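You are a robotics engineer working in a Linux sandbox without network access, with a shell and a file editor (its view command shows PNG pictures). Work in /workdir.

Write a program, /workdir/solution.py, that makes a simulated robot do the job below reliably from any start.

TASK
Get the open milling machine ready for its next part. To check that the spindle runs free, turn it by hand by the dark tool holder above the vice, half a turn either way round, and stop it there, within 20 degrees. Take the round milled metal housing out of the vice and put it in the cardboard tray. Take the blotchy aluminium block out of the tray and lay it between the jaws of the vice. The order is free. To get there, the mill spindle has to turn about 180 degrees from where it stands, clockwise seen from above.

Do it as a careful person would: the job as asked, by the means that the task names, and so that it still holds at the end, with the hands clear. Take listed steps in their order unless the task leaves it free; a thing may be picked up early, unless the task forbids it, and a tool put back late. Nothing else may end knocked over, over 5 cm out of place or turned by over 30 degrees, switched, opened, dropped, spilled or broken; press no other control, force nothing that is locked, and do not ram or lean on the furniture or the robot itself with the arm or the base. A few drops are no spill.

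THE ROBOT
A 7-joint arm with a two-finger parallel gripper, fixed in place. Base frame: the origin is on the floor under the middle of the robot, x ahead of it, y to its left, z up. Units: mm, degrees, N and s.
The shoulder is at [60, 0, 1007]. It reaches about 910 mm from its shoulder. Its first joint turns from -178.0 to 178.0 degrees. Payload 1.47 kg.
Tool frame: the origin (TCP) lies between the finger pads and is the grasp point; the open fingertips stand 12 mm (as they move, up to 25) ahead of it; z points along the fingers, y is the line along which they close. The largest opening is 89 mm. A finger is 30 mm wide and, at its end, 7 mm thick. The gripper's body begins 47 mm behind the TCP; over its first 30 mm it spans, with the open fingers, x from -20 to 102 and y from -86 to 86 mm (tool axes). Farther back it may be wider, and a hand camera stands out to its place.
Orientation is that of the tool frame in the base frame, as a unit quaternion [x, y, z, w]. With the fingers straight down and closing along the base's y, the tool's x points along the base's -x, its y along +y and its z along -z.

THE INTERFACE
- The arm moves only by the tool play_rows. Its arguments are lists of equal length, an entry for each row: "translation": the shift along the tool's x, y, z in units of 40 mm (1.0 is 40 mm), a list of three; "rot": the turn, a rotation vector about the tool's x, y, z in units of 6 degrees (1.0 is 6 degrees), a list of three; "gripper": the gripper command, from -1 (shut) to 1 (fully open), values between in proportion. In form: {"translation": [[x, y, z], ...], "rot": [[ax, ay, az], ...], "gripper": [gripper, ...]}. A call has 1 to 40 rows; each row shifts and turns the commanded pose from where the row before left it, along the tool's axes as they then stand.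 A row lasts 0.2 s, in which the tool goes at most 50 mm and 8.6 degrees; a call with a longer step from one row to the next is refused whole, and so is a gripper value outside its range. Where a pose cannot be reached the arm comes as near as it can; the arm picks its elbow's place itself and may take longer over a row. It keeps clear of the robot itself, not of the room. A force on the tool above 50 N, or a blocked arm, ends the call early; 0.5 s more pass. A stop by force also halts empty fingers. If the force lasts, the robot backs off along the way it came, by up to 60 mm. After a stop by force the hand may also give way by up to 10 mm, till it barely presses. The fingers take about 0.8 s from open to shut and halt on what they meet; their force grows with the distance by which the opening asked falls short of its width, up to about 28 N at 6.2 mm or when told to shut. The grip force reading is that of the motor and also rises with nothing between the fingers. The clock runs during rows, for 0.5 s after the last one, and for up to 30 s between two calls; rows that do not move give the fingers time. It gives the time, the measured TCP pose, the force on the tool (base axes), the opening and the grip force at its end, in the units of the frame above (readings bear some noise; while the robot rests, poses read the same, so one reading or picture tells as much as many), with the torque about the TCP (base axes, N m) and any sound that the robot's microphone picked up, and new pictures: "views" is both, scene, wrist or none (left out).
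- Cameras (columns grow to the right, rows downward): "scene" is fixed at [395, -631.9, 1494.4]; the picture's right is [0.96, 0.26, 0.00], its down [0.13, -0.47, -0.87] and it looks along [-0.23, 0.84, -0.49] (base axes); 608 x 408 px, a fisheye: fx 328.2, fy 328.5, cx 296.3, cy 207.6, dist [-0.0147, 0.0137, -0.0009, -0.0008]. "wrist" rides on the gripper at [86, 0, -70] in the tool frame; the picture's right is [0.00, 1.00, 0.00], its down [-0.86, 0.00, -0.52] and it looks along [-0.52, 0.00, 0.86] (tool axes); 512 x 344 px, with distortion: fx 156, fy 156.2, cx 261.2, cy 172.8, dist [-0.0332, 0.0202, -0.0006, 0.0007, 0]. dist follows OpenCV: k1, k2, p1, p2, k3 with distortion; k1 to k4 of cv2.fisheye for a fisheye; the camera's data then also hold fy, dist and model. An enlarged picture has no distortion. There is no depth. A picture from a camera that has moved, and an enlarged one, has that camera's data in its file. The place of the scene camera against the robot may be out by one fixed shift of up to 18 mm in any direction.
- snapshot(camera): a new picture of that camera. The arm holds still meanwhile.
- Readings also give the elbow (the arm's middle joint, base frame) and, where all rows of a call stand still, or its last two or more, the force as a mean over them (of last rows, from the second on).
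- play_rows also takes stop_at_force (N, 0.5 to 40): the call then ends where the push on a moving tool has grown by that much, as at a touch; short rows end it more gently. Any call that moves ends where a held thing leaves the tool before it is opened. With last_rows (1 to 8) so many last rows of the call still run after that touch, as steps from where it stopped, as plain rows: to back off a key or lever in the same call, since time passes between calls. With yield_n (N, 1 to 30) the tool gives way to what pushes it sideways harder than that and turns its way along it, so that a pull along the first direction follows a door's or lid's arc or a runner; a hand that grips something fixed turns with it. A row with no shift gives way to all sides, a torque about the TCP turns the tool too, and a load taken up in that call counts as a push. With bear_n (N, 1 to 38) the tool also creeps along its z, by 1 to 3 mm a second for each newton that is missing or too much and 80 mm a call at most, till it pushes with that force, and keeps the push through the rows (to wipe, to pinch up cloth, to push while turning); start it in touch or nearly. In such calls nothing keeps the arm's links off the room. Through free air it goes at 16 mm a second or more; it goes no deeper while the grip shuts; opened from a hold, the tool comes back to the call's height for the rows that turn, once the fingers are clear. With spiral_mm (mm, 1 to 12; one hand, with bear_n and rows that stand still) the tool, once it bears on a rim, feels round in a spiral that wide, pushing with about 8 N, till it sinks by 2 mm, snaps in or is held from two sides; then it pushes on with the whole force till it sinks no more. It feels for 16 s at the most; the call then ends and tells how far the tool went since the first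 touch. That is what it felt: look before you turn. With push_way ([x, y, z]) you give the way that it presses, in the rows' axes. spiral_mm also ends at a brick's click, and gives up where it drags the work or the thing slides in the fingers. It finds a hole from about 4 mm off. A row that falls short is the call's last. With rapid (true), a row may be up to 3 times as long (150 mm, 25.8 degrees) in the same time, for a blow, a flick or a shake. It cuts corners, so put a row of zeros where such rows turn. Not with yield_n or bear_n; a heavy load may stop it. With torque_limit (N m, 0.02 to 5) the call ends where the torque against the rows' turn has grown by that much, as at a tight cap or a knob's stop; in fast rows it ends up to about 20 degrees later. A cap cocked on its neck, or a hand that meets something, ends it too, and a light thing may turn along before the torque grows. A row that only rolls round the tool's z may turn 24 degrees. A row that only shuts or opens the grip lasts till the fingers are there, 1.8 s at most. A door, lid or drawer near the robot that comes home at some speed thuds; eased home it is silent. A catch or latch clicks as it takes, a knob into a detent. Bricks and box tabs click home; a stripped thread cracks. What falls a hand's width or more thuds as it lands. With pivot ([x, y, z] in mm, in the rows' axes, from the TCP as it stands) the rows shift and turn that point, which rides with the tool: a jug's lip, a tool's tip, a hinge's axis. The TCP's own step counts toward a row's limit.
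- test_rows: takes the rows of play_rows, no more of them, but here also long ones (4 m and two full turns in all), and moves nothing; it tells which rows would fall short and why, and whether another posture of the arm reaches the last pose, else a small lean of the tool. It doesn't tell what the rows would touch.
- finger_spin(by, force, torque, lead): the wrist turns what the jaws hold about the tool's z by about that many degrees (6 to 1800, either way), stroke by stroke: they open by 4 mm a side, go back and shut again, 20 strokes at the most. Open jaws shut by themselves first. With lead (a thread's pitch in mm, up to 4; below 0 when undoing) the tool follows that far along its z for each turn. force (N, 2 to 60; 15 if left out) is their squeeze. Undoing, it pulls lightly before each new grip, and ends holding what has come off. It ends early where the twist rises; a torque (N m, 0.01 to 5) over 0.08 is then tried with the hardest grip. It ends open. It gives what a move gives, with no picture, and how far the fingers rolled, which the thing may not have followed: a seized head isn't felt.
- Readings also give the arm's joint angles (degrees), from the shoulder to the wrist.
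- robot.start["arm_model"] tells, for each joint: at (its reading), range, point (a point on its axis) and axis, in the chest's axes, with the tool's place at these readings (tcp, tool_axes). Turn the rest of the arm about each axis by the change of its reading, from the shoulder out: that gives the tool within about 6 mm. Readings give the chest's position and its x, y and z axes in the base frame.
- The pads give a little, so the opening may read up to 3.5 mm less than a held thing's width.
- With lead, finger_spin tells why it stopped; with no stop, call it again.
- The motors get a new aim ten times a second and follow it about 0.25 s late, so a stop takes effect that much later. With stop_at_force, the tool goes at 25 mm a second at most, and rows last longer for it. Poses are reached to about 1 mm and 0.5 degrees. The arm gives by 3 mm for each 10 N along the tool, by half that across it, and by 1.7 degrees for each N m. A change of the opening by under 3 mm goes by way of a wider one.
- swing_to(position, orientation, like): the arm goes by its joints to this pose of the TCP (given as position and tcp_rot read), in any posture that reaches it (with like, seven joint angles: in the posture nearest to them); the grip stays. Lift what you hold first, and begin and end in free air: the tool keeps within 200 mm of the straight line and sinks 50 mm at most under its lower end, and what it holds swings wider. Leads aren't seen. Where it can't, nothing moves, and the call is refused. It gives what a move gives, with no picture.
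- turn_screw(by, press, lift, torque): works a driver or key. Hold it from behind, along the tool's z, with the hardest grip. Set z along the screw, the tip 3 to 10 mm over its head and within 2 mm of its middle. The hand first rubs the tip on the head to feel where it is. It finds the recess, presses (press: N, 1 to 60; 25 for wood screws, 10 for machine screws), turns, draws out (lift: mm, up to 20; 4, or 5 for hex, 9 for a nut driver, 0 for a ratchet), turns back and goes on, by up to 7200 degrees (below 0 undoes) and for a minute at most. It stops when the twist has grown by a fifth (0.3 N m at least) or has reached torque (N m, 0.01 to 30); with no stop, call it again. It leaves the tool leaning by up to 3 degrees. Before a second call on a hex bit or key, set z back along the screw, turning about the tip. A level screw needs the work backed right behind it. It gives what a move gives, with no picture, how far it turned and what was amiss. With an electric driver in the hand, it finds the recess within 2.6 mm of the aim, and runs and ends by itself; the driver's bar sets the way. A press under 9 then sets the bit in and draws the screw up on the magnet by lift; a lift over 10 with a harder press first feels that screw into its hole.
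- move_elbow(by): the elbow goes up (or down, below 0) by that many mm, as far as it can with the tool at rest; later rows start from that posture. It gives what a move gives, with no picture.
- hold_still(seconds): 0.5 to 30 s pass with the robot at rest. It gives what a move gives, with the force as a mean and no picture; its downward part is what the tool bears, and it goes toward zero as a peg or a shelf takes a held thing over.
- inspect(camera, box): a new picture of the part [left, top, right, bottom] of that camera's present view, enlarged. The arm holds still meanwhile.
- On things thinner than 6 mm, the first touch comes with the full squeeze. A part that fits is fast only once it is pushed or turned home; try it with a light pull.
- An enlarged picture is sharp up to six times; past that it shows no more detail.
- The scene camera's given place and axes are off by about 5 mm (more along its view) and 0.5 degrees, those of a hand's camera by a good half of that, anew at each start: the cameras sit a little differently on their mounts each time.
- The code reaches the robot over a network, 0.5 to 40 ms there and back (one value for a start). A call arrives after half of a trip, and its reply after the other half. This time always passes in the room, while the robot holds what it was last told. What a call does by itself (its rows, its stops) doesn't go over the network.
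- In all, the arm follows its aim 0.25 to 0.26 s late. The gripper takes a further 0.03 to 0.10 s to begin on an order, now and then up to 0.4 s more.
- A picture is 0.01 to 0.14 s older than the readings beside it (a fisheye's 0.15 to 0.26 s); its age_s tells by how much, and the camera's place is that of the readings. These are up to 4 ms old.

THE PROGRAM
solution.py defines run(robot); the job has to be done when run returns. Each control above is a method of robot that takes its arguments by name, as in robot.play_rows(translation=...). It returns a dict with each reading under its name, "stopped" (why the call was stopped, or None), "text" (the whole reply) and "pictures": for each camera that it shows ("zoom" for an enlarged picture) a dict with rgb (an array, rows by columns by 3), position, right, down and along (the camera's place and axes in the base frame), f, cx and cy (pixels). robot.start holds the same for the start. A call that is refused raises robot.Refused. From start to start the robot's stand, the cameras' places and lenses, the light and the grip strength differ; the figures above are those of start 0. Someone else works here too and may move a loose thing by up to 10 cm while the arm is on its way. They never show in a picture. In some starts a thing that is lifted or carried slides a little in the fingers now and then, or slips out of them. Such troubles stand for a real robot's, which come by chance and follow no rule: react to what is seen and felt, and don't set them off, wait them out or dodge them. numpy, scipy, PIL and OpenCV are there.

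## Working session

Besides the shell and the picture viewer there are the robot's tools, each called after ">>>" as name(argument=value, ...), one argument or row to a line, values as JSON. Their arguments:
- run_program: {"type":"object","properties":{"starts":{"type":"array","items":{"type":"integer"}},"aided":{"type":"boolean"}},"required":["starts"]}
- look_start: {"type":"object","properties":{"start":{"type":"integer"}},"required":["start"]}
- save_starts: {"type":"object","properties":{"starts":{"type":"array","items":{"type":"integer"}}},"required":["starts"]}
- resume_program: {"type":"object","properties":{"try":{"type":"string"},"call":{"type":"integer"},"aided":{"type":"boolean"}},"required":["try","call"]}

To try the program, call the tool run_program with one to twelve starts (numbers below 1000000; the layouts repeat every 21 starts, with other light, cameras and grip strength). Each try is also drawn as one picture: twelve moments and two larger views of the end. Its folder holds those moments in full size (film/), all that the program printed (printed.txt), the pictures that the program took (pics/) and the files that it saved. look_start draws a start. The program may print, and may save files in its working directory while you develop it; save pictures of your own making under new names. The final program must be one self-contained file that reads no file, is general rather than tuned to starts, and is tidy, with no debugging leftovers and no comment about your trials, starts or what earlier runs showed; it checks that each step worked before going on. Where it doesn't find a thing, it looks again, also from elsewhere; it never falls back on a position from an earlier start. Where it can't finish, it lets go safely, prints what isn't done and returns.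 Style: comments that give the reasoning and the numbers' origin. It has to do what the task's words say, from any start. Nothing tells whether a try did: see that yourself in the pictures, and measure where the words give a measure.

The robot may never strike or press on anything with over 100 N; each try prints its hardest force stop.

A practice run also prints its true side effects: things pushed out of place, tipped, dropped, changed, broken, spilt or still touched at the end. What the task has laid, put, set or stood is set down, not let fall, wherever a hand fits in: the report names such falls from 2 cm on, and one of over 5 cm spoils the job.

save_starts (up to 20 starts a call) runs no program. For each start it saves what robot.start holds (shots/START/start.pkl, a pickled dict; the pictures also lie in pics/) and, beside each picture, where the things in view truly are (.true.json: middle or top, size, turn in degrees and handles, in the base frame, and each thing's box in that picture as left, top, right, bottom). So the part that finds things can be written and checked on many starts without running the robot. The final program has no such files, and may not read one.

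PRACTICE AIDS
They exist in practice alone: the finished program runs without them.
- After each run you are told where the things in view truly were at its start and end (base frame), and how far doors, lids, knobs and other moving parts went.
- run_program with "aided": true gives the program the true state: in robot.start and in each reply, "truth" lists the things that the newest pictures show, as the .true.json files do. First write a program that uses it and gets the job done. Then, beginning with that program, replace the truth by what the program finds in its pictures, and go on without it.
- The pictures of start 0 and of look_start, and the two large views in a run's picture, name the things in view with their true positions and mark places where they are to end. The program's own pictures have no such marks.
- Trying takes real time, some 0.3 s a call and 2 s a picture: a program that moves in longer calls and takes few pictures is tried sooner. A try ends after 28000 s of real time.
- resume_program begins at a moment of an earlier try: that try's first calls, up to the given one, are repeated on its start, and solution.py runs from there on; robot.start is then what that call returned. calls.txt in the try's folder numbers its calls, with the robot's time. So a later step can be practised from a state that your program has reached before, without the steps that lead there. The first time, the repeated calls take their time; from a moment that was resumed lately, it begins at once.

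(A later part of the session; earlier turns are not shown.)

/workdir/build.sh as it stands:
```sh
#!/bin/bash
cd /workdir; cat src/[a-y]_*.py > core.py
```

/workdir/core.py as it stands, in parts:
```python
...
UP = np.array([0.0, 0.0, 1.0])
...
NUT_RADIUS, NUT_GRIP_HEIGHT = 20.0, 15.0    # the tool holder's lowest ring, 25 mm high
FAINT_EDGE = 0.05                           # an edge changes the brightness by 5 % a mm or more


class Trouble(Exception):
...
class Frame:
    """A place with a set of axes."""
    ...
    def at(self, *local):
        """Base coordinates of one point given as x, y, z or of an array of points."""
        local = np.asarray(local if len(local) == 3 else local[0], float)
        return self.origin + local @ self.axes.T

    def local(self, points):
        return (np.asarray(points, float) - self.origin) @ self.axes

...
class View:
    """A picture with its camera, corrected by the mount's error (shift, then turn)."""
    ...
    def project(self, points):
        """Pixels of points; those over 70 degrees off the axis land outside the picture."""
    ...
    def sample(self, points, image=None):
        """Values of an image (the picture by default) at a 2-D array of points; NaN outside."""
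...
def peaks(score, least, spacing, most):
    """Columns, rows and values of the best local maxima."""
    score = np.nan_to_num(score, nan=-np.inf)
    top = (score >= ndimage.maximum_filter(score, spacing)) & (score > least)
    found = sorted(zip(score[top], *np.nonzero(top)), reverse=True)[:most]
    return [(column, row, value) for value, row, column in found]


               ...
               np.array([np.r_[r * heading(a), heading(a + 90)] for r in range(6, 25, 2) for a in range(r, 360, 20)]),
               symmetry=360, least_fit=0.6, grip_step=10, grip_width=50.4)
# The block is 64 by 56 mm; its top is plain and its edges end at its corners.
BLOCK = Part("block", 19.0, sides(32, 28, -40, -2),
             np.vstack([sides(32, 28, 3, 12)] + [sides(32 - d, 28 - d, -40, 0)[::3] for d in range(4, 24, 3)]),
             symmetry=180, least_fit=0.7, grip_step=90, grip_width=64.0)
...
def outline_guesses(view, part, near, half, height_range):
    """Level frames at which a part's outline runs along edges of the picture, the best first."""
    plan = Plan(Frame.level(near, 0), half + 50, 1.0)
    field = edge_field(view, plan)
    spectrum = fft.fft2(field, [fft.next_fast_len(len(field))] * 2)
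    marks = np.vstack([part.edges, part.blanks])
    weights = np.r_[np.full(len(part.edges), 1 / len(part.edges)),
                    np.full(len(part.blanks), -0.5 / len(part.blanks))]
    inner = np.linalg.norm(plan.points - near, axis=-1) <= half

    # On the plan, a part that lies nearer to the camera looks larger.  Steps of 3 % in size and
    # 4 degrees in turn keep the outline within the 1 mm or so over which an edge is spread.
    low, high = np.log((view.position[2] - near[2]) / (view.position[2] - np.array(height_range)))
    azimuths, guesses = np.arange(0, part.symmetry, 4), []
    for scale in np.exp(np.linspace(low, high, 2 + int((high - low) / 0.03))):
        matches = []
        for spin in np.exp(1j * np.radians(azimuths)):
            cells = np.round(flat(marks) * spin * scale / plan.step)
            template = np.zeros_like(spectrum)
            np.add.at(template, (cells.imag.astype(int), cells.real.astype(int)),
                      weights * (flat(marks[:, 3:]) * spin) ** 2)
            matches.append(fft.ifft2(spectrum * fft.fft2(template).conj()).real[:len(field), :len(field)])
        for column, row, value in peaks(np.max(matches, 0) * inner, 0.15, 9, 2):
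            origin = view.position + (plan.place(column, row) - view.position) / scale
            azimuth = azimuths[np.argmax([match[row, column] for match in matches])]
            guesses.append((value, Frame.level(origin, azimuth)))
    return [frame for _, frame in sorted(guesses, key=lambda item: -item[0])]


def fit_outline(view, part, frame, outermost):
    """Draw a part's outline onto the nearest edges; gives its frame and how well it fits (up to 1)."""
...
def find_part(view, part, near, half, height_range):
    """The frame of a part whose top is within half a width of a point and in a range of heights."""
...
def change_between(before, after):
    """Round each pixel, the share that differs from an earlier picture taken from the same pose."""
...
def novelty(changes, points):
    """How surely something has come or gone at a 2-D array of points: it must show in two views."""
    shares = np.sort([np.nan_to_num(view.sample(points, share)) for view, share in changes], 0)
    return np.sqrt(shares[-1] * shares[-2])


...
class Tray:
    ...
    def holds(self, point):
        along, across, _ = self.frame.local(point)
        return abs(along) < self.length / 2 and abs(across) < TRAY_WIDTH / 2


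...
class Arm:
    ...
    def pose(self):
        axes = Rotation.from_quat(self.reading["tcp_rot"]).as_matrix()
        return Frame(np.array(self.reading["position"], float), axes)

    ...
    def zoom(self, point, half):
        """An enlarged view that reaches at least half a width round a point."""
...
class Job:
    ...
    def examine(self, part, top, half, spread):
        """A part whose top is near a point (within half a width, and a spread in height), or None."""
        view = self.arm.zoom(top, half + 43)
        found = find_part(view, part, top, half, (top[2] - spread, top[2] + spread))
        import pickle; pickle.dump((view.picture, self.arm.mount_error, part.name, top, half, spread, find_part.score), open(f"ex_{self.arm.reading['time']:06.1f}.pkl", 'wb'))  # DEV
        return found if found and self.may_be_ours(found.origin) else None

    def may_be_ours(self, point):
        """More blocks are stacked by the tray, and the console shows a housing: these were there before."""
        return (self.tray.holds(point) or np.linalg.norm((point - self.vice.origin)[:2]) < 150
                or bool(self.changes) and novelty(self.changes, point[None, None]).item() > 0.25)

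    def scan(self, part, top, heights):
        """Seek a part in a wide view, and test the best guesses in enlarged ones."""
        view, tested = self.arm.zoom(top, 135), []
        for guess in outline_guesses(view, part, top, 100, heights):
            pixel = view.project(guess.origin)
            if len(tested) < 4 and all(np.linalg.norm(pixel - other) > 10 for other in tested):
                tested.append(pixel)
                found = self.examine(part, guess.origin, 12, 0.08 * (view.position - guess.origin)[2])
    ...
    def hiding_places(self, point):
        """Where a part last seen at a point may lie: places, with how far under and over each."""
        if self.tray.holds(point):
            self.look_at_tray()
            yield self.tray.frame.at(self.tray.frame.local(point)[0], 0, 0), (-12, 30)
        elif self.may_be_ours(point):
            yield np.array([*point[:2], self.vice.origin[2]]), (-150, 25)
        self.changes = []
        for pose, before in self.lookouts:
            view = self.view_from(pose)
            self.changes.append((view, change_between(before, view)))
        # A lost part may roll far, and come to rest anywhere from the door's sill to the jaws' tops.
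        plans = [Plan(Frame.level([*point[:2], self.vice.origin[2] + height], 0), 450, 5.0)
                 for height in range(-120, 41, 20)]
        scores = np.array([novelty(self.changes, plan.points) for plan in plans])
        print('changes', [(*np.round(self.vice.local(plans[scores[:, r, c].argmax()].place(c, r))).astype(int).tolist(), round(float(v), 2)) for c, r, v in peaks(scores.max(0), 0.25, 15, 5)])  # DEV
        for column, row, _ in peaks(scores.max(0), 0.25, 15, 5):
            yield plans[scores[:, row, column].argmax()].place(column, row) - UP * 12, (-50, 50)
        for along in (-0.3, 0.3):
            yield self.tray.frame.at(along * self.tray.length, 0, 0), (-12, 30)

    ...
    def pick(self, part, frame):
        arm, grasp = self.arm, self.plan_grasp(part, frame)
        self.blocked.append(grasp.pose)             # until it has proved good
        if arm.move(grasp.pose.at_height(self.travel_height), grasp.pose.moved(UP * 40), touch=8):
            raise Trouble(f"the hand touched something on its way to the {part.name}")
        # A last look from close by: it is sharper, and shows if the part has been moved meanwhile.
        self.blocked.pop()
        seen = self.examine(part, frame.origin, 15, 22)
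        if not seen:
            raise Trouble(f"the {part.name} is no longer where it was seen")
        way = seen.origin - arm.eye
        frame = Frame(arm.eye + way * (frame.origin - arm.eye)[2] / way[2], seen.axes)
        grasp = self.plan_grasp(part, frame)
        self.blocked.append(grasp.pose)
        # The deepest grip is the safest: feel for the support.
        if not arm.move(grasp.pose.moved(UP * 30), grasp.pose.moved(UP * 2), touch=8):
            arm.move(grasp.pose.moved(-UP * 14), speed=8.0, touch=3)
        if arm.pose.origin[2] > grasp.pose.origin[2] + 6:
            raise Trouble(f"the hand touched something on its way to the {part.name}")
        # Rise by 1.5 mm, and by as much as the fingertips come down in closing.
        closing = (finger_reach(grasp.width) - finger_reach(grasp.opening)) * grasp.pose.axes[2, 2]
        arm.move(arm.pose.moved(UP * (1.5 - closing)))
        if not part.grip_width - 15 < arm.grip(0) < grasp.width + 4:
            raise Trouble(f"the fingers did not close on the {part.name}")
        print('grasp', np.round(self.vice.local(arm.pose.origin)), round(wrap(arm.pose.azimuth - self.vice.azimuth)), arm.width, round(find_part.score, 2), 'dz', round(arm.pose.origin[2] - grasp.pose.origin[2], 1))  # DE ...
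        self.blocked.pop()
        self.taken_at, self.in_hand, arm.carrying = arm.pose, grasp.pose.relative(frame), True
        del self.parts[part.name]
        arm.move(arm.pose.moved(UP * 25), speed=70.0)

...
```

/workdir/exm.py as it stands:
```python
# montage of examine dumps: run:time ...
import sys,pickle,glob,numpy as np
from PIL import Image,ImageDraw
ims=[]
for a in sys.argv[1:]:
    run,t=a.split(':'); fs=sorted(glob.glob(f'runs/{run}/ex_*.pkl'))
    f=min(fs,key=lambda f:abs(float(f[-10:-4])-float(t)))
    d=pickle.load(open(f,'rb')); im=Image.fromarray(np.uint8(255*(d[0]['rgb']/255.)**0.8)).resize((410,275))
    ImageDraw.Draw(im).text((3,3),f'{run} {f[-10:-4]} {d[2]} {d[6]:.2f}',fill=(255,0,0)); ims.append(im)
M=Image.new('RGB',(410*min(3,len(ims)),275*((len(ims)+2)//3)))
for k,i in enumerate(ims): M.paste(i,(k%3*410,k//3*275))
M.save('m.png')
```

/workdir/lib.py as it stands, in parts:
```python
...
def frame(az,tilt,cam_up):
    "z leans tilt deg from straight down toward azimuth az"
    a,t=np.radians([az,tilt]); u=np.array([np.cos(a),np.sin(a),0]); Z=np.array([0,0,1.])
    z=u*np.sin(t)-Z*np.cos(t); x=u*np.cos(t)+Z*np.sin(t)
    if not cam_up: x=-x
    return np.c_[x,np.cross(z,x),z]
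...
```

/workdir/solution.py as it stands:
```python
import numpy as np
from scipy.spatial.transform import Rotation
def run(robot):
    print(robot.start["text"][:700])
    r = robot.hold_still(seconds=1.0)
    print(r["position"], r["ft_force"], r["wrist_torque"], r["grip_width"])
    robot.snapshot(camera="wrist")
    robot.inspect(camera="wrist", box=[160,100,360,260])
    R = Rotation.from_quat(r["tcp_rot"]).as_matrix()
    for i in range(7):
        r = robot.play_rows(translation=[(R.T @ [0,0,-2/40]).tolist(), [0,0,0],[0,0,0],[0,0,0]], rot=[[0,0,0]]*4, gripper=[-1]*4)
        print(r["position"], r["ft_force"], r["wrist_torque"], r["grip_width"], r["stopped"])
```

```bash
cd /workdir; ls runs/029_start124/pics runs/029_start124/film; cat shots/19/pics/*wrist.true.json 2>/dev/null | head -50; ls shots/19 shots/19/pics
```

```text
runs/029_start124/film:
00_0s.png
01_20s.png
02_33s.png
03_51s.png
04_64s.png
05_82s.png
06_94s.png
07_113s.png
08_132s.png
09_157s.png
10_179s.png
11_206s.png

runs/029_start124/pics:
174_wrist.json
174_wrist.png
175_zoom.json
175_zoom.png
{"time_s": 0.0, "things": [{"name": "milled metal housing", "centre": [250.0, 603.0, 944.0], "size": [67.0, 51.0, 17.0], "yaw": -90.0, "tilt": 9, "foot_top_z": [930.0, 957.0], "box": [547, 58, 584, 91]}, {"name": "cardboard tray", "centre": [701.0, -143.0, 886.0], "size": [206.0, 459.0, 52.0], "yaw": -91.0, "tilt": 0, "foot_top_z": [860.0, 912.0], "box": [167, 163, 245, 259]}, {"name": "tarnished aluminium block", "centre": [671.0, -142.0, 873.0], "size": [64.0, 56.0, 19.0], "yaw": -90.0, "tilt": 0, "foot_top_z": [863.0, 882.0], "box": [205, 203, 225, 218]}, {"name": "machine vice", "top": [250.0, 610.0, 930.0], "size": [66.0, 96.0], "yaw": -90.0}, {"name": "braided console lead", "centre": [408.0, 44.0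, 845.0], "corners": [[435.0, 31.0, 863.0], [401.0, 60.0, 816.0], [401.0, 42.0, 852.0], [435.0, 31.0, 863.0]], "top_z": 864.0, "box": [259, 136, 269, 150]}, {"name": "console run button", "centre": [600.0, 40.0, 940.0], "handles": [[599.0, 40.0, 942.0]], "moves": "slides", "axis": [0.26, 0.01, -0.97], "now": -0.0, "shut_open": [0.0, 2.0], "box": [259, 207, 266, 213]}, {"name": "screen console", "centre": [524.0, 139.0, 902.0], "size": [289.0, 213.0, 83.0], "yaw": -90.0, "tilt": 0, "foot_top_z": [860.0, 943.0], "box": [247, 149, 345, 217]}]}shots/19:
pics
start.pkl

shots/19/pics:
000_scene.json
000_scene.png
000_scene.true.json
000_wrist.json
000_wrist.png
000_wrist.true.json
```

View /workdir/runs/029_start124/pics/175_zoom.png

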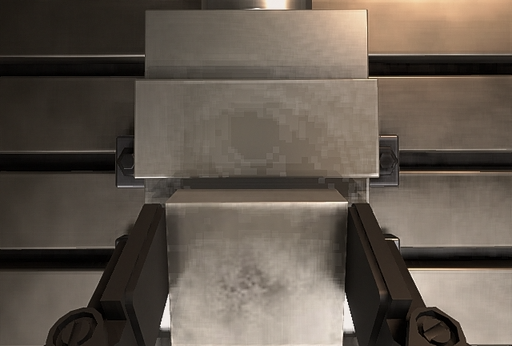

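View /workdir/runs/029_start124/film.png

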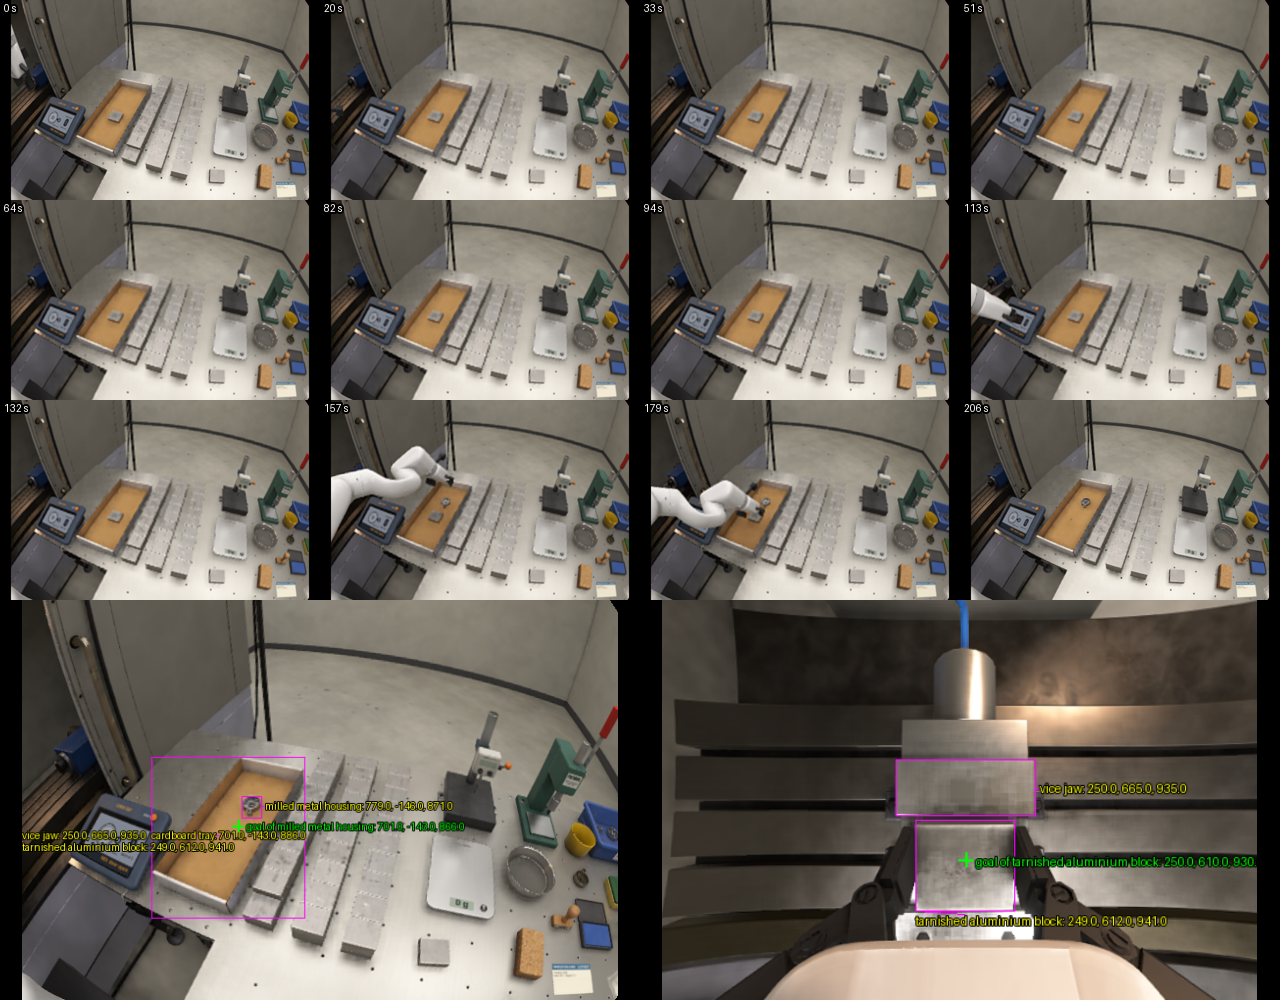

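```bash
cd /workdir; for s in 0 1 2; do echo == $s; cat runs/027_start$s/printed.txt | cut -c1-220; ls runs/027_start$s/ | grep ex_ | tr '\n' ' '; echo; done
```

```text
== 0
  confirm 0.88 miss 0.3 dz -0.4
found housing [ 1. -1. 21.] 179 tilt 2 0.88 t 44.4
grasp [ 3. -1. 29.] 0 51.0 0.95 dz -2.1
Trying again: DROP
at [ -61. -117.   88.]
changes [(-118, -435, -100, 0.9), (-104, -315, -20, 0.74), (-36, -311, -60, 0.48), (63, -170, -120, 0.33), (35, -198, -100, 0.31)]
FAILED the housing was not found 159.6
ex_0043.0.pkl ex_0044.4.pkl ex_0050.2.pkl ex_0069.8.pkl ex_0075.7.pkl ex_0102.8.pkl ex_0104.2.pkl ex_0109.1.pkl ex_0113.6.pkl ex_0119.4.pkl ex_0130.0.pkl ex_0139.3.pkl ex_0150.6.pkl ex_0159.6.pkl 
== 1
  confirm 0.79 miss 0.2 dz -2.7
found housing [ 1. -0. 20.] 180 tilt 1 0.79 t 47.1
grasp [ 3. -1. 30.] -10 51.1 0.92 dz 0.0
Trying again: DROP
at [-621. -445.   87.]
changes [(-585, -424, -40, 0.66), (-663, -481, -120, 0.49), (16, -443, -80, 0.4), (-98, -401, 20, 0.28)]
FAILED the housing was not found 153.2
ex_0045.8.pkl ex_0047.1.pkl ex_0053.1.pkl ex_0094.6.pkl ex_0101.7.pkl ex_0119.0.pkl ex_0131.7.pkl ex_0143.8.pkl ex_0153.2.pkl 
== 2
  confirm 0.85 miss 0.4 dz -3.7
found housing [ 1. -0. 18.] 179 tilt 1 0.85 t 45.6
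grasp [ 3.  0. 31.] -10 51.1 0.87 dz 2.4
Trying again: DROP
at [-589. -445.   88.]
changes [(-543, -441, -40, 0.72)]
  confirm 0.78 miss 0.4 dz 14.0
found housing [-541. -439.  -56.] 118 tilt 1 0.78 t 96.7
Trying again: the housing is no longer where it was seen
changes [(-587, -499, -60, 0.75), (-541, -446, 0, 0.66), (-102, -410, -60, 0.29), (-25, -410, -120, 0.25)]
  confirm 0.86 miss 0.7 dz 11.6
found housing [-587. -482.  -55.] 119 tilt 1 0.86 t 154.3
grasp [-576. -480.  -43.] -10 50.8 0.78 dz 4.1
Trying again: DROP
at [-574. -460.   86.]
changes [(-493, -520, -80, 0.87)]
  confirm 0.8 miss 1.1 dz 11.1
found housing [-476. -488.  -63.] -90 tilt 1 0.8 t 205.6
grasp [-475. -495.  -43.] -88 50.8 0.82 dz 10.4
Trying again: DROP
at [-482. -421.   84.]
changes [(-503, -449, -40, 0.85), (55, -378, 0, 0.5), (59, -445, 0, 0.43), (147, -413, -60, 0.41), (-23, -314, 20, 0.35)]
  confirm 0.73 miss 0.3 dz 12.9
found housing [-498. -444.  -56.] -71 tilt 2 0.73 t 253.9
grasp [-500. -459.  -42.] -89 50.2 0.76 dz 6.9
  confirm 0.98 miss 0.1 dz -2.3
found housing [-754. -538.  -50.] -70 tilt 0 0.98 t 295.5
  confirm 0.98 miss 0.3 dz 0.6
found block [-752. -422.  -47.] 0 tilt 2 0.98 t 301.8
grasp [-751. -426.  -39.] -90 63.5 0.95 dz 0.7
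Trying again: DROP
at [-654. -432.   86.]
  confirm 0.97 miss 0.3 dz -1.4
found block [-719. -428.  -47.] -1 tilt 3 0.97 t 338.7
grasp [-721. -428.  -37.] 179 56.5 0.97 dz 0.7
Trying again: DROP
at [-595. -422.   85.]
changes [(-740, -532, -60, 0.77), (-747, -419, -80, 0.57), (-500, -411, -40, 0.32), (-54, -425, -20, 0.27), (-15, -463, -80, 0.27)]
FAILED the block was not found 440.8
ex_0044.3.pkl ex_0045.6.pkl ex_0051.7.pkl ex_0092.3.pkl ex_0096.7.pkl ex_0105.9.pkl ex_0122.2.pkl ex_0152.2.pkl ex_0154.3.pkl ex_0162.9.pkl ex_0204.3.pkl ex_0205.6.pkl ex_0213.9.pkl ex_0249.4.pkl ex_0253.9.pkl ex_0263.1.pkl ex_0294.0.pkl ex_0295.5.pkl ex_0300.6.pkl ex_0301.8.pkl ex_0309.3.pkl ex_0337.5.pkl ex_0338.7.pkl ex_0346.7.pkl ex_0386.7.pkl ex_0391.5.pkl ex_0396.7.pkl ex_0409.3.pkl ex_0423.5.pkl ex_0432.9.pkl ex_0440.8.pkl 
```

```bash
cd /workdir; python exm.py 027_start0:102.8 027_start0:104.2 027_start0:109.1 027_start1:94.6 027_start1:101.7 027_start2:386.7 027_start2:391.5 027_start2:396.7 027_start2:409.3
```

```text
(no output)
```

View /workdir/m.png

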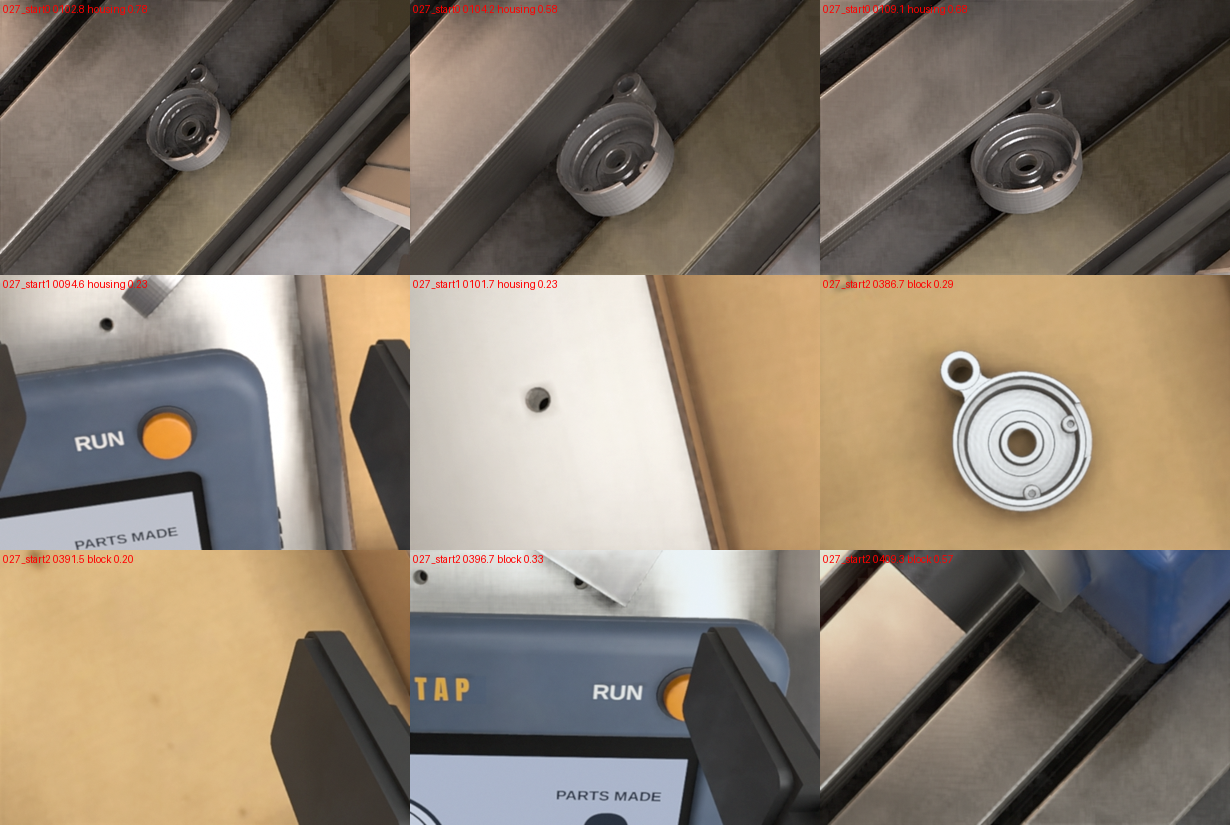

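```bash
cd /workdir; grep -n " 94.[5-7] s" runs/027_start1/calls.txt; grep -n " 396.[6-8] s" runs/027_start2/calls.txt; ls runs/027_start1/pics | grep png | tr '\n' ' '; echo; grep -c . runs/027_start1/calls.txt; cat mont.py
```

```text
63:63 94.6 s play_rows
64:64 94.7 s inspect
253:253 396.7 s play_rows
254:254 396.7 s inspect
000_scene.png 000_wrist.png 001_wrist.png 002_zoom.png 006_zoom.png 008_zoom.png 012_zoom.png 014_zoom.png 016_zoom.png 021_wrist.png 025_wrist.png 028_wrist.png 032_wrist.png 034_wrist.png 037_wrist.png 041_zoom.png 043_zoom.png 046_zoom.png 063_wrist.png 067_wrist.png 070_wrist.png 074_wrist.png 077_zoom.png 078_zoom.png 079_zoom.png 081_zoom.png 082_zoom.png 083_zoom.png 086_zoom.png 087_zoom.png 088_zoom.png 090_zoom.png 091_zoom.png 092_zoom.png 096_zoom.png 097_zoom.png 098_zoom.png 099_zoom.png 100_zoom.png 101_zoom.png 105_zoom.png 106_zoom.png 107_zoom.png 109_zoom.png 110_zoom.png 111_zoom.png 115_zoom.png 116_zoom.png 117_zoom.png 118_zoom.png 119_zoom.png 123_zoom.png 124_zoom.png 125_zoom.png 126_zoom.png 
106
import sys
from PIL import Image,ImageDraw
import numpy as np
args=sys.argv[1:]; cols=3; gam=1.0; sc=1
while args[0].startswith('-'):
    a=args.pop(0)
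    if a[1]=='c': cols=int(a[2:])
    if a[1]=='g': gam=float(a[2:])
    if a[1]=='s': sc=float(a[2:])
ims=[Image.open(f).convert('RGB') for f in args]
ims=[i.resize((int(i.width*sc),int(i.height*sc)),Image.LANCZOS) for i in ims]
w=max(i.width for i in ims);h=max(i.height for i in ims)
M=Image.new('RGB',(w*min(cols,len(ims)),h*((len(ims)+cols-1)//cols)))
for k,(f,i) in enumerate(zip(args,ims)):
    i=Image.fromarray((255*(np.array(i)/255.)**gam).astype('uint8'))
    ImageDraw.Draw(i).text((4,3),f.replace('runs/','').replace('pics/','')[-40:],fill=(255,255,0)); M.paste(i,(k%cols*w,k//cols*h))
M.save('m.png')
```

```bash
cd /workdir; ls runs/027_start2/pics | grep png | tail -42 | tr '\n' ' '; p=runs/027_start1/pics; python mont.py -s0.8 $p/077_zoom.png $p/078_zoom.png $p/074_wrist.png
```

```text
267_wrist.png 270_wrist.png 274_zoom.png 275_zoom.png 276_zoom.png 277_zoom.png 278_zoom.png 279_zoom.png 282_zoom.png 283_zoom.png 284_zoom.png 285_zoom.png 286_zoom.png 287_zoom.png 290_zoom.png 291_zoom.png 292_zoom.png 293_zoom.png 294_zoom.png 295_zoom.png 299_zoom.png 300_zoom.png 301_zoom.png 302_zoom.png 303_zoom.png 304_zoom.png 307_zoom.png 308_zoom.png 309_zoom.png 310_zoom.png 311_zoom.png 312_zoom.png 316_zoom.png 317_zoom.png 318_zoom.png 319_zoom.png 322_zoom.png 323_zoom.png 324_zoom.png 325_zoom.png 326_zoom.png 327_zoom.png 
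```

View /workdir/m.png

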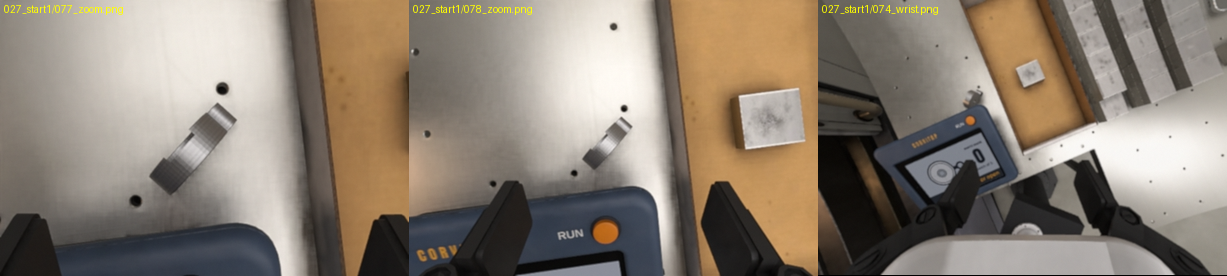

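```bash
cd /workdir; p=runs/027_start2/pics; python mont.py -s0.8 $p/290_zoom.png $p/291_zoom.png $p/270_wrist.png
```

```text
(no output)
```

View /workdir/m.png

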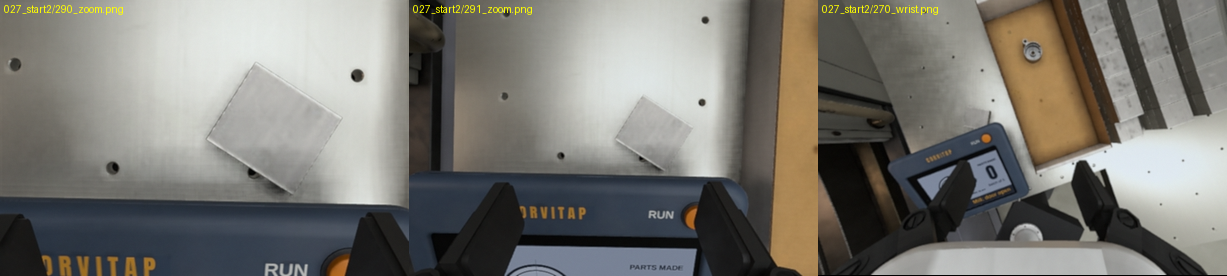

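```bash
cd /workdir; cat geo.py | head -30; cat > t31.py <<'EOF'
from core import *
import json,pickle
from PIL import Image
def load(p):
    d=json.load(open(p+'.json')); d['rgb']=np.array(Image.open(p+'.png').convert('RGB')); return d
st=pickle.load(open('runs/027_start2/state.pkl','rb')); vice=Frame(*st['vice']); err=st['err']
P='runs/027_start2/pics/'
top=vice.at(-544,-417,-51)
for n in (290,291,292,293,294,295):
    v=View(load(P+f'{n}_zoom'),err)
    f=find_part(v,BLOCK,top,20,(top[2]-12,top[2]+12)); print(n,find_part.score,f and vice.local(f.origin), fit_outline.parts)
v=View(load(P+'291_zoom'),err)
t=vice.at(-500,-411,-33)
for g in outline_guesses(v,BLOCK,t,100,(t[2]-50,t[2]+50))[:8]: print(np.round(vice.local(g.origin)),g.azimuth)
import glob
w=sorted(glob.glob(P+'*_wrist.png')); print([x[-13:-10] for x in w])
EOF
python t31.py
```

```text
from lib import *
import json,glob
from PIL import Image,ImageDraw
def vice_of(s):
    for c in ('wrist','scene'):
        for t in json.load(open(f'shots/{s}/pics/000_{c}.true.json'))['things']:
            if t['name']=='machine vice': 
                a=np.radians(t['yaw']+180); return np.array([t['top'][0],t['top'][1],0.]),Rot.from_rotvec([0,0,a]).as_matrix()
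def load(f,s=None):
    c=json.load(open(f[:-4]+'.json')); c['rgb']=np.array(Image.open(f).convert('RGB'))
    if s is not None:
        o,R=vice_of(s)
        c['position']=R.T@(np.array(c['position'])-o)
        for k in('right','down','along'): c[k]=R.T@np.array(c[k])
    return c
def tri(obs):
    A=np.zeros((3,3));b=np.zeros(3);L=[]
    for c,uv in obs:
        d=rays(c,[uv])[0];M=np.eye(3)-np.outer(d,d);A+=M;b+=M@np.array(c['position']);L.append((M,np.array(c['position'])))
    P=np.linalg.solve(A,b); return np.round(P,1),[round(float(np.linalg.norm(M@(P-p))),1) for M,p in L]
def hit(c,uv,ax,val):
    d=rays(c,uv);p=np.array(c['position']); return p+d*((val-p[ax])/d[:,ax])[:,None]
def ortho(c,o,ex,ey,w,h):
    X,Y=np.meshgrid(np.arange(w),np.arange(h)); P=np.array(o,float)+X.reshape(-1,1)*np.array(ex,float)+Y.reshape(-1,1)*np.array(ey,float)
    uv=project(c,P); d=(P-c['position']); ok=(d@np.array(c['along']))/np.linalg.norm(d,axis=1)>0.35; uv[~ok]=-10
    return cv2.remap(c['rgb'],uv.reshape(h,w,2).astype('float32'),None,cv2.INTER_CUBIC)
def grid(f,out,sc=2,gam=0.7,step=50):
    im=Image.open(f).convert('RGB'); im=Image.fromarray((255*(np.array(im)/255.)**gam).astype('uint8')).resize((im.width*sc,im.height*sc),Image.LANCZOS)
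    d=ImageDraw.Draw(im)
    for x in range(0,im.width//sc,step):
290 0.8769439235112404 [-543.51634262 -417.89567227  -51.48847582] (np.float32(0.7844584), np.float64(0.9342105263157895), np.float64(0.9605263157894737), np.float64(0.02387099910315621))
291 0.5983276765530362 None (np.float32(0.4296851), np.float64(0.9210526315789473), np.float64(1.0), np.float64(0.028437645753897876))
292 0.2363473018715698 None (np.float32(0.2969261), np.float64(0.47368421052631576), np.float64(0.4868421052631579), np.float64(0.087933469690261))
293 0.25839963809087657 None (np.float32(0.28490505), np.float64(0.32894736842105265), np.float64(0.34210526315789475), np.float64(0.026505408133717552))
294 0.0 None (np.float32(0.28490505), np.float64(0.32894736842105265), np.float64(0.34210526315789475), np.float64(0.026505408133717552))
295 0.2331621749933971 None (np.float32(0.28986564), np.float64(0.5131578947368421), np.float64(0.5263157894736842), np.float64(0.0709408472126149))
[-552. -349.  -21.] 43.99999999999999
[-563. -335.  -53.] 43.99999999999999
[-565. -331.  -61.] 43.99999999999999
[-578. -324.  -83.] 132.0
[-569. -339.  -53.] 132.0
[-567. -341.  -47.] 132.0
[-576. -327.  -75.] 132.0
[-549. -351.  -15.] 43.99999999999999
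['000', '001', '021', '025', '029', '032', '035', '037', '063', '067', '070', '074', '104', '107', '111', '114', '139', '142', '146', '149', '172', '175', '178', '182', '208', '216', '238', '261', '264', '267', '270']
```

```bash
cd /workdir; cat >> t31.py <<'EOF'
ch=[]
for a,b in zip((21,25,29,32),(261,264,267,270)):
    A,B=View(load(P+f'{a:03d}_wrist'),err),View(load(P+f'{b:03d}_wrist'),err); ch.append((B,change_between(A,B)))
for p in ((-544,-417,-51),(-500,-411,-40),(-552,-349,-21)):
    q=vice.at(*p)[None,None]; print(p,novelty(ch,q),[float(v.sample(q,s)[0,0]) for v,s in ch])
ims=[]
for (v,s) in ch[1:]:
    im=v.rgb.copy(); im[...,0]=np.clip(im[...,0]+255*s,0,255); ims.append(im)
Image.fromarray(np.hstack(ims)).save('m.png')
EOF
python t31.py | tail -3
```

```text
(-544, -417, -51) [[0.04660038]] [nan, 0.13318809866905212, 0.006595488637685776, 0.016304727643728256]
(-500, -411, -40) [[0.316162]] [0.0, 0.3867200016975403, 0.25847744941711426, 3.522576896841656e-09]
(-552, -349, -21) [[0.]] [nan, 0.11196048557758331, 0.0, 0.0]
```

View /workdir/m.png

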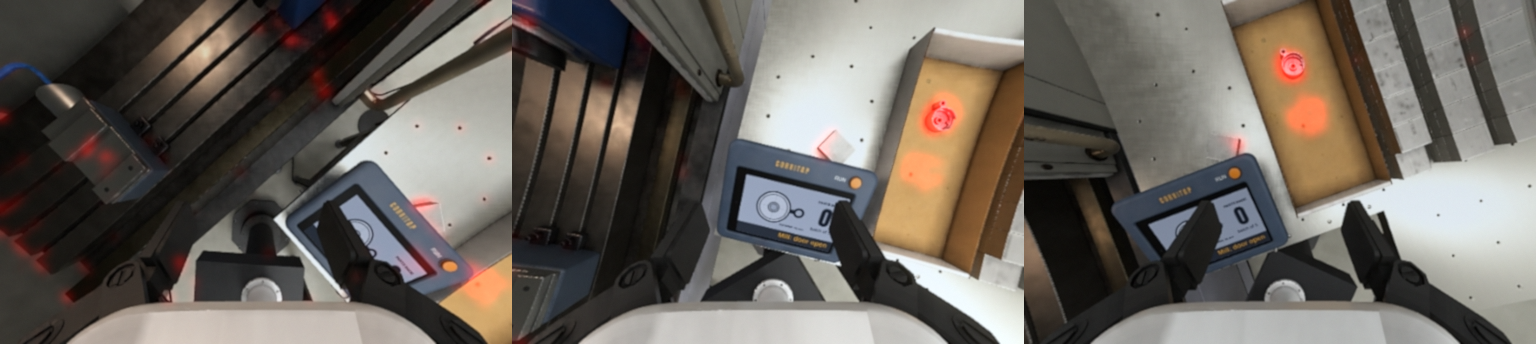

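```bash
cd /workdir; cp -r src src_bak2; python - <<'EOF'
import re
p='src/f_job.py'; s=open(p).read()
def rep(a,b):
    global s
    assert s.count(a)==1,(a,s.count(a)); s=s.replace(a,b)
rep('''        import pickle; pickle.dump((view.picture, self.arm.mount_error, part.name, top, half, spread, find_part.score), open(f"ex_{self.arm.reading['time']:06.1f}.pkl", 'wb'))  # DEV
        return found if found and self.may_be_ours(found.origin) else None
''','''        print('  examine', self.arm.reading['time'], np.round(self.vice.local(top)), half, round(find_part.score, 2))  # DEV
        return found if found and self.may_be_ours(part, found) else None
''')
rep('''    def may_be_ours(self, point):
        """More blocks are stacked by the tray, and the console shows a housing: these were there before."""
        return (self.tray.holds(point) or np.linalg.norm((point - self.vice.origin)[:2]) < 150
                or bool(self.changes) and novelty(self.changes, point[None, None]).item() > 0.25)

    def scan(self, part, top, heights):
        """Seek a part in a wide view, and test the best guesses in enlarged ones."""
        view, tested = self.arm.zoom(top, 135), []
        for guess in outline_guesses(view, part, top, 100, heights):
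            pixel = view.project(guess.origin)
            if len(tested) < 4 and all(np.linalg.norm(pixel - other) > 10 for other in tested):
''','''    def at_vice(self, point):
        return np.linalg.norm((point - self.vice.origin)[:2]) < 150

    def may_be_ours(self, part, frame):
        """More blocks are stacked by the tray, and the console shows a housing: these were there before."""
        if self.tray.holds(frame.origin) or self.at_vice(frame.origin):
            return True
        # Bright metal on a bright bench may show by one of its sides alone.
        sides_of_part = frame.at(part.underside + UP * part.height / 2)
        return bool(self.changes) and novelty(self.changes, sides_of_part[None]).max() > LEAST_NOVELTY

    def scan(self, part, top, heights):
        """Seek a part in a wide view, and test the best guesses in enlarged ones."""
        view, tested = self.arm.zoom(top, 135), []
        for guess in outline_guesses(view, part, top, 100, heights):
            pixel = view.project(guess.origin)
            fresh = all(np.linalg.norm(pixel - other) > 10 for other in tested)
            if len(tested) < 4 and fresh and self.may_be_ours(part, guess):
''')
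rep('''        elif self.may_be_ours(point):
''','''        elif self.at_vice(point):
''')
s=s.replace("peaks(scores.max(0), 0.25, 15, 5)","peaks(scores.max(0), LEAST_NOVELTY, 15, 7)")
rep("grasp.pose.origin[2] + 6:","grasp.pose.origin[2] + 10:")
open(p,'w').write(s)
p='src/c_parts.py'; s=open(p).read()
rep("least_fit=0.6,","least_fit=0.5,")
rep("0.15, 9, 2):","0.15, 9, 4):")
open(p,'w').write(s)
p='src/a_head.py'; s=open(p).read()
rep('''a mm or more
''','''a mm or more
LEAST_NOVELTY = 0.15                        # share of changed pixels; grain and glints stay mostly below it
''')
open(p,'w').write(s)
EOF
cat > mkreal.sh <<'EOF'
#!/bin/bash
# real program, with the DEV prints going to dev.txt
cd /workdir; ./build.sh
(sed '/# DEV$/ s/print(/dev(/' core.py; echo; echo "def dev(*a):"; echo "    with open('dev.txt', 'a') as f: print(*a, file=f)") > solution.py
EOF
chmod +x mkreal.sh; ./mkreal.sh; python - <<'EOF'
exec(open('t31.py').read().split("ims=[]")[0])
for g in outline_guesses(v,BLOCK,t,100,(t[2]-50,t[2]+50))[:60]:
    n=novelty(ch,g.at(BLOCK.underside+UP*9.5)[None]).max()
    if n>0.15: print(np.round(vice.local(g.origin)),g.azimuth,n)
EOF
```

```text
290 0.8769439235112404 [-543.51634262 -417.89567227  -51.48847582] (np.float32(0.7844584), np.float64(0.9342105263157895), np.float64(0.9605263157894737), np.float64(0.02387099910315621))
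291 0.5983276765530362 None (np.float32(0.4296851), np.float64(0.9210526315789473), np.float64(1.0), np.float64(0.028437645753897876))
292 0.2363473018715698 None (np.float32(0.2969261), np.float64(0.47368421052631576), np.float64(0.4868421052631579), np.float64(0.087933469690261))
293 0.25839963809087657 None (np.float32(0.28490505), np.float64(0.32894736842105265), np.float64(0.34210526315789475), np.float64(0.026505408133717552))
294 0.0 None (np.float32(0.28490505), np.float64(0.32894736842105265), np.float64(0.34210526315789475), np.float64(0.026505408133717552))
295 0.2331621749933971 None (np.float32(0.28986564), np.float64(0.5131578947368421), np.float64(0.5263157894736842), np.float64(0.0709408472126149))
[-552. -349.  -21.] 43.99999999999999
[-563. -335.  -53.] 43.99999999999999
[-565. -331.  -61.] 43.99999999999999
[-578. -324.  -83.] 132.0
[-569. -339.  -53.] 132.0
[-567. -341.  -47.] 132.0
[-576. -327.  -75.] 132.0
[-549. -351.  -15.] 43.99999999999999
['000', '001', '021', '025', '029', '032', '035', '037', '063', '067', '070', '074', '104', '107', '111', '114', '139', '142', '146', '149', '172', '175', '178', '182', '208', '216', '238', '261', '264', '267', '270']
(-544, -417, -51) [[0.04660038]] [nan, 0.13318809866905212, 0.006595488637685776, 0.016304727643728256]
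(-500, -411, -40) [[0.316162]] [0.0, 0.3867200016975403, 0.25847744941711426, 3.522576896841656e-09]
(-552, -349, -21) [[0.]] [nan, 0.11196048557758331, 0.0, 0.0]
[-539. -354.   12.] 43.99999999999999 0.15450335
[-537. -356.   17.] 43.99999999999999 0.16443431
[-462. -355.   17.] 48.00000000000001 0.17671505
[-499. -354.   12.] 43.99999999999999 0.18142974
[-497. -355.   17.] 43.99999999999999 0.18404087
[-490. -354.   12.] 43.99999999999999 0.18109597
[-544. -418.  -61.] 15.999999999999996 0.29739764
[-485. -355.   17.] 43.99999999999999 0.1871777
[-605. -398.  -68.] 43.99999999999999 0.23092236
```

```bash
cd /workdir; sed -i 's/if len(tested) < 4 and fresh/if len(tested) < 8 and fresh/' src/f_job.py; ./mkreal.sh; python -c "import solution"
```

```text
(no output)
```

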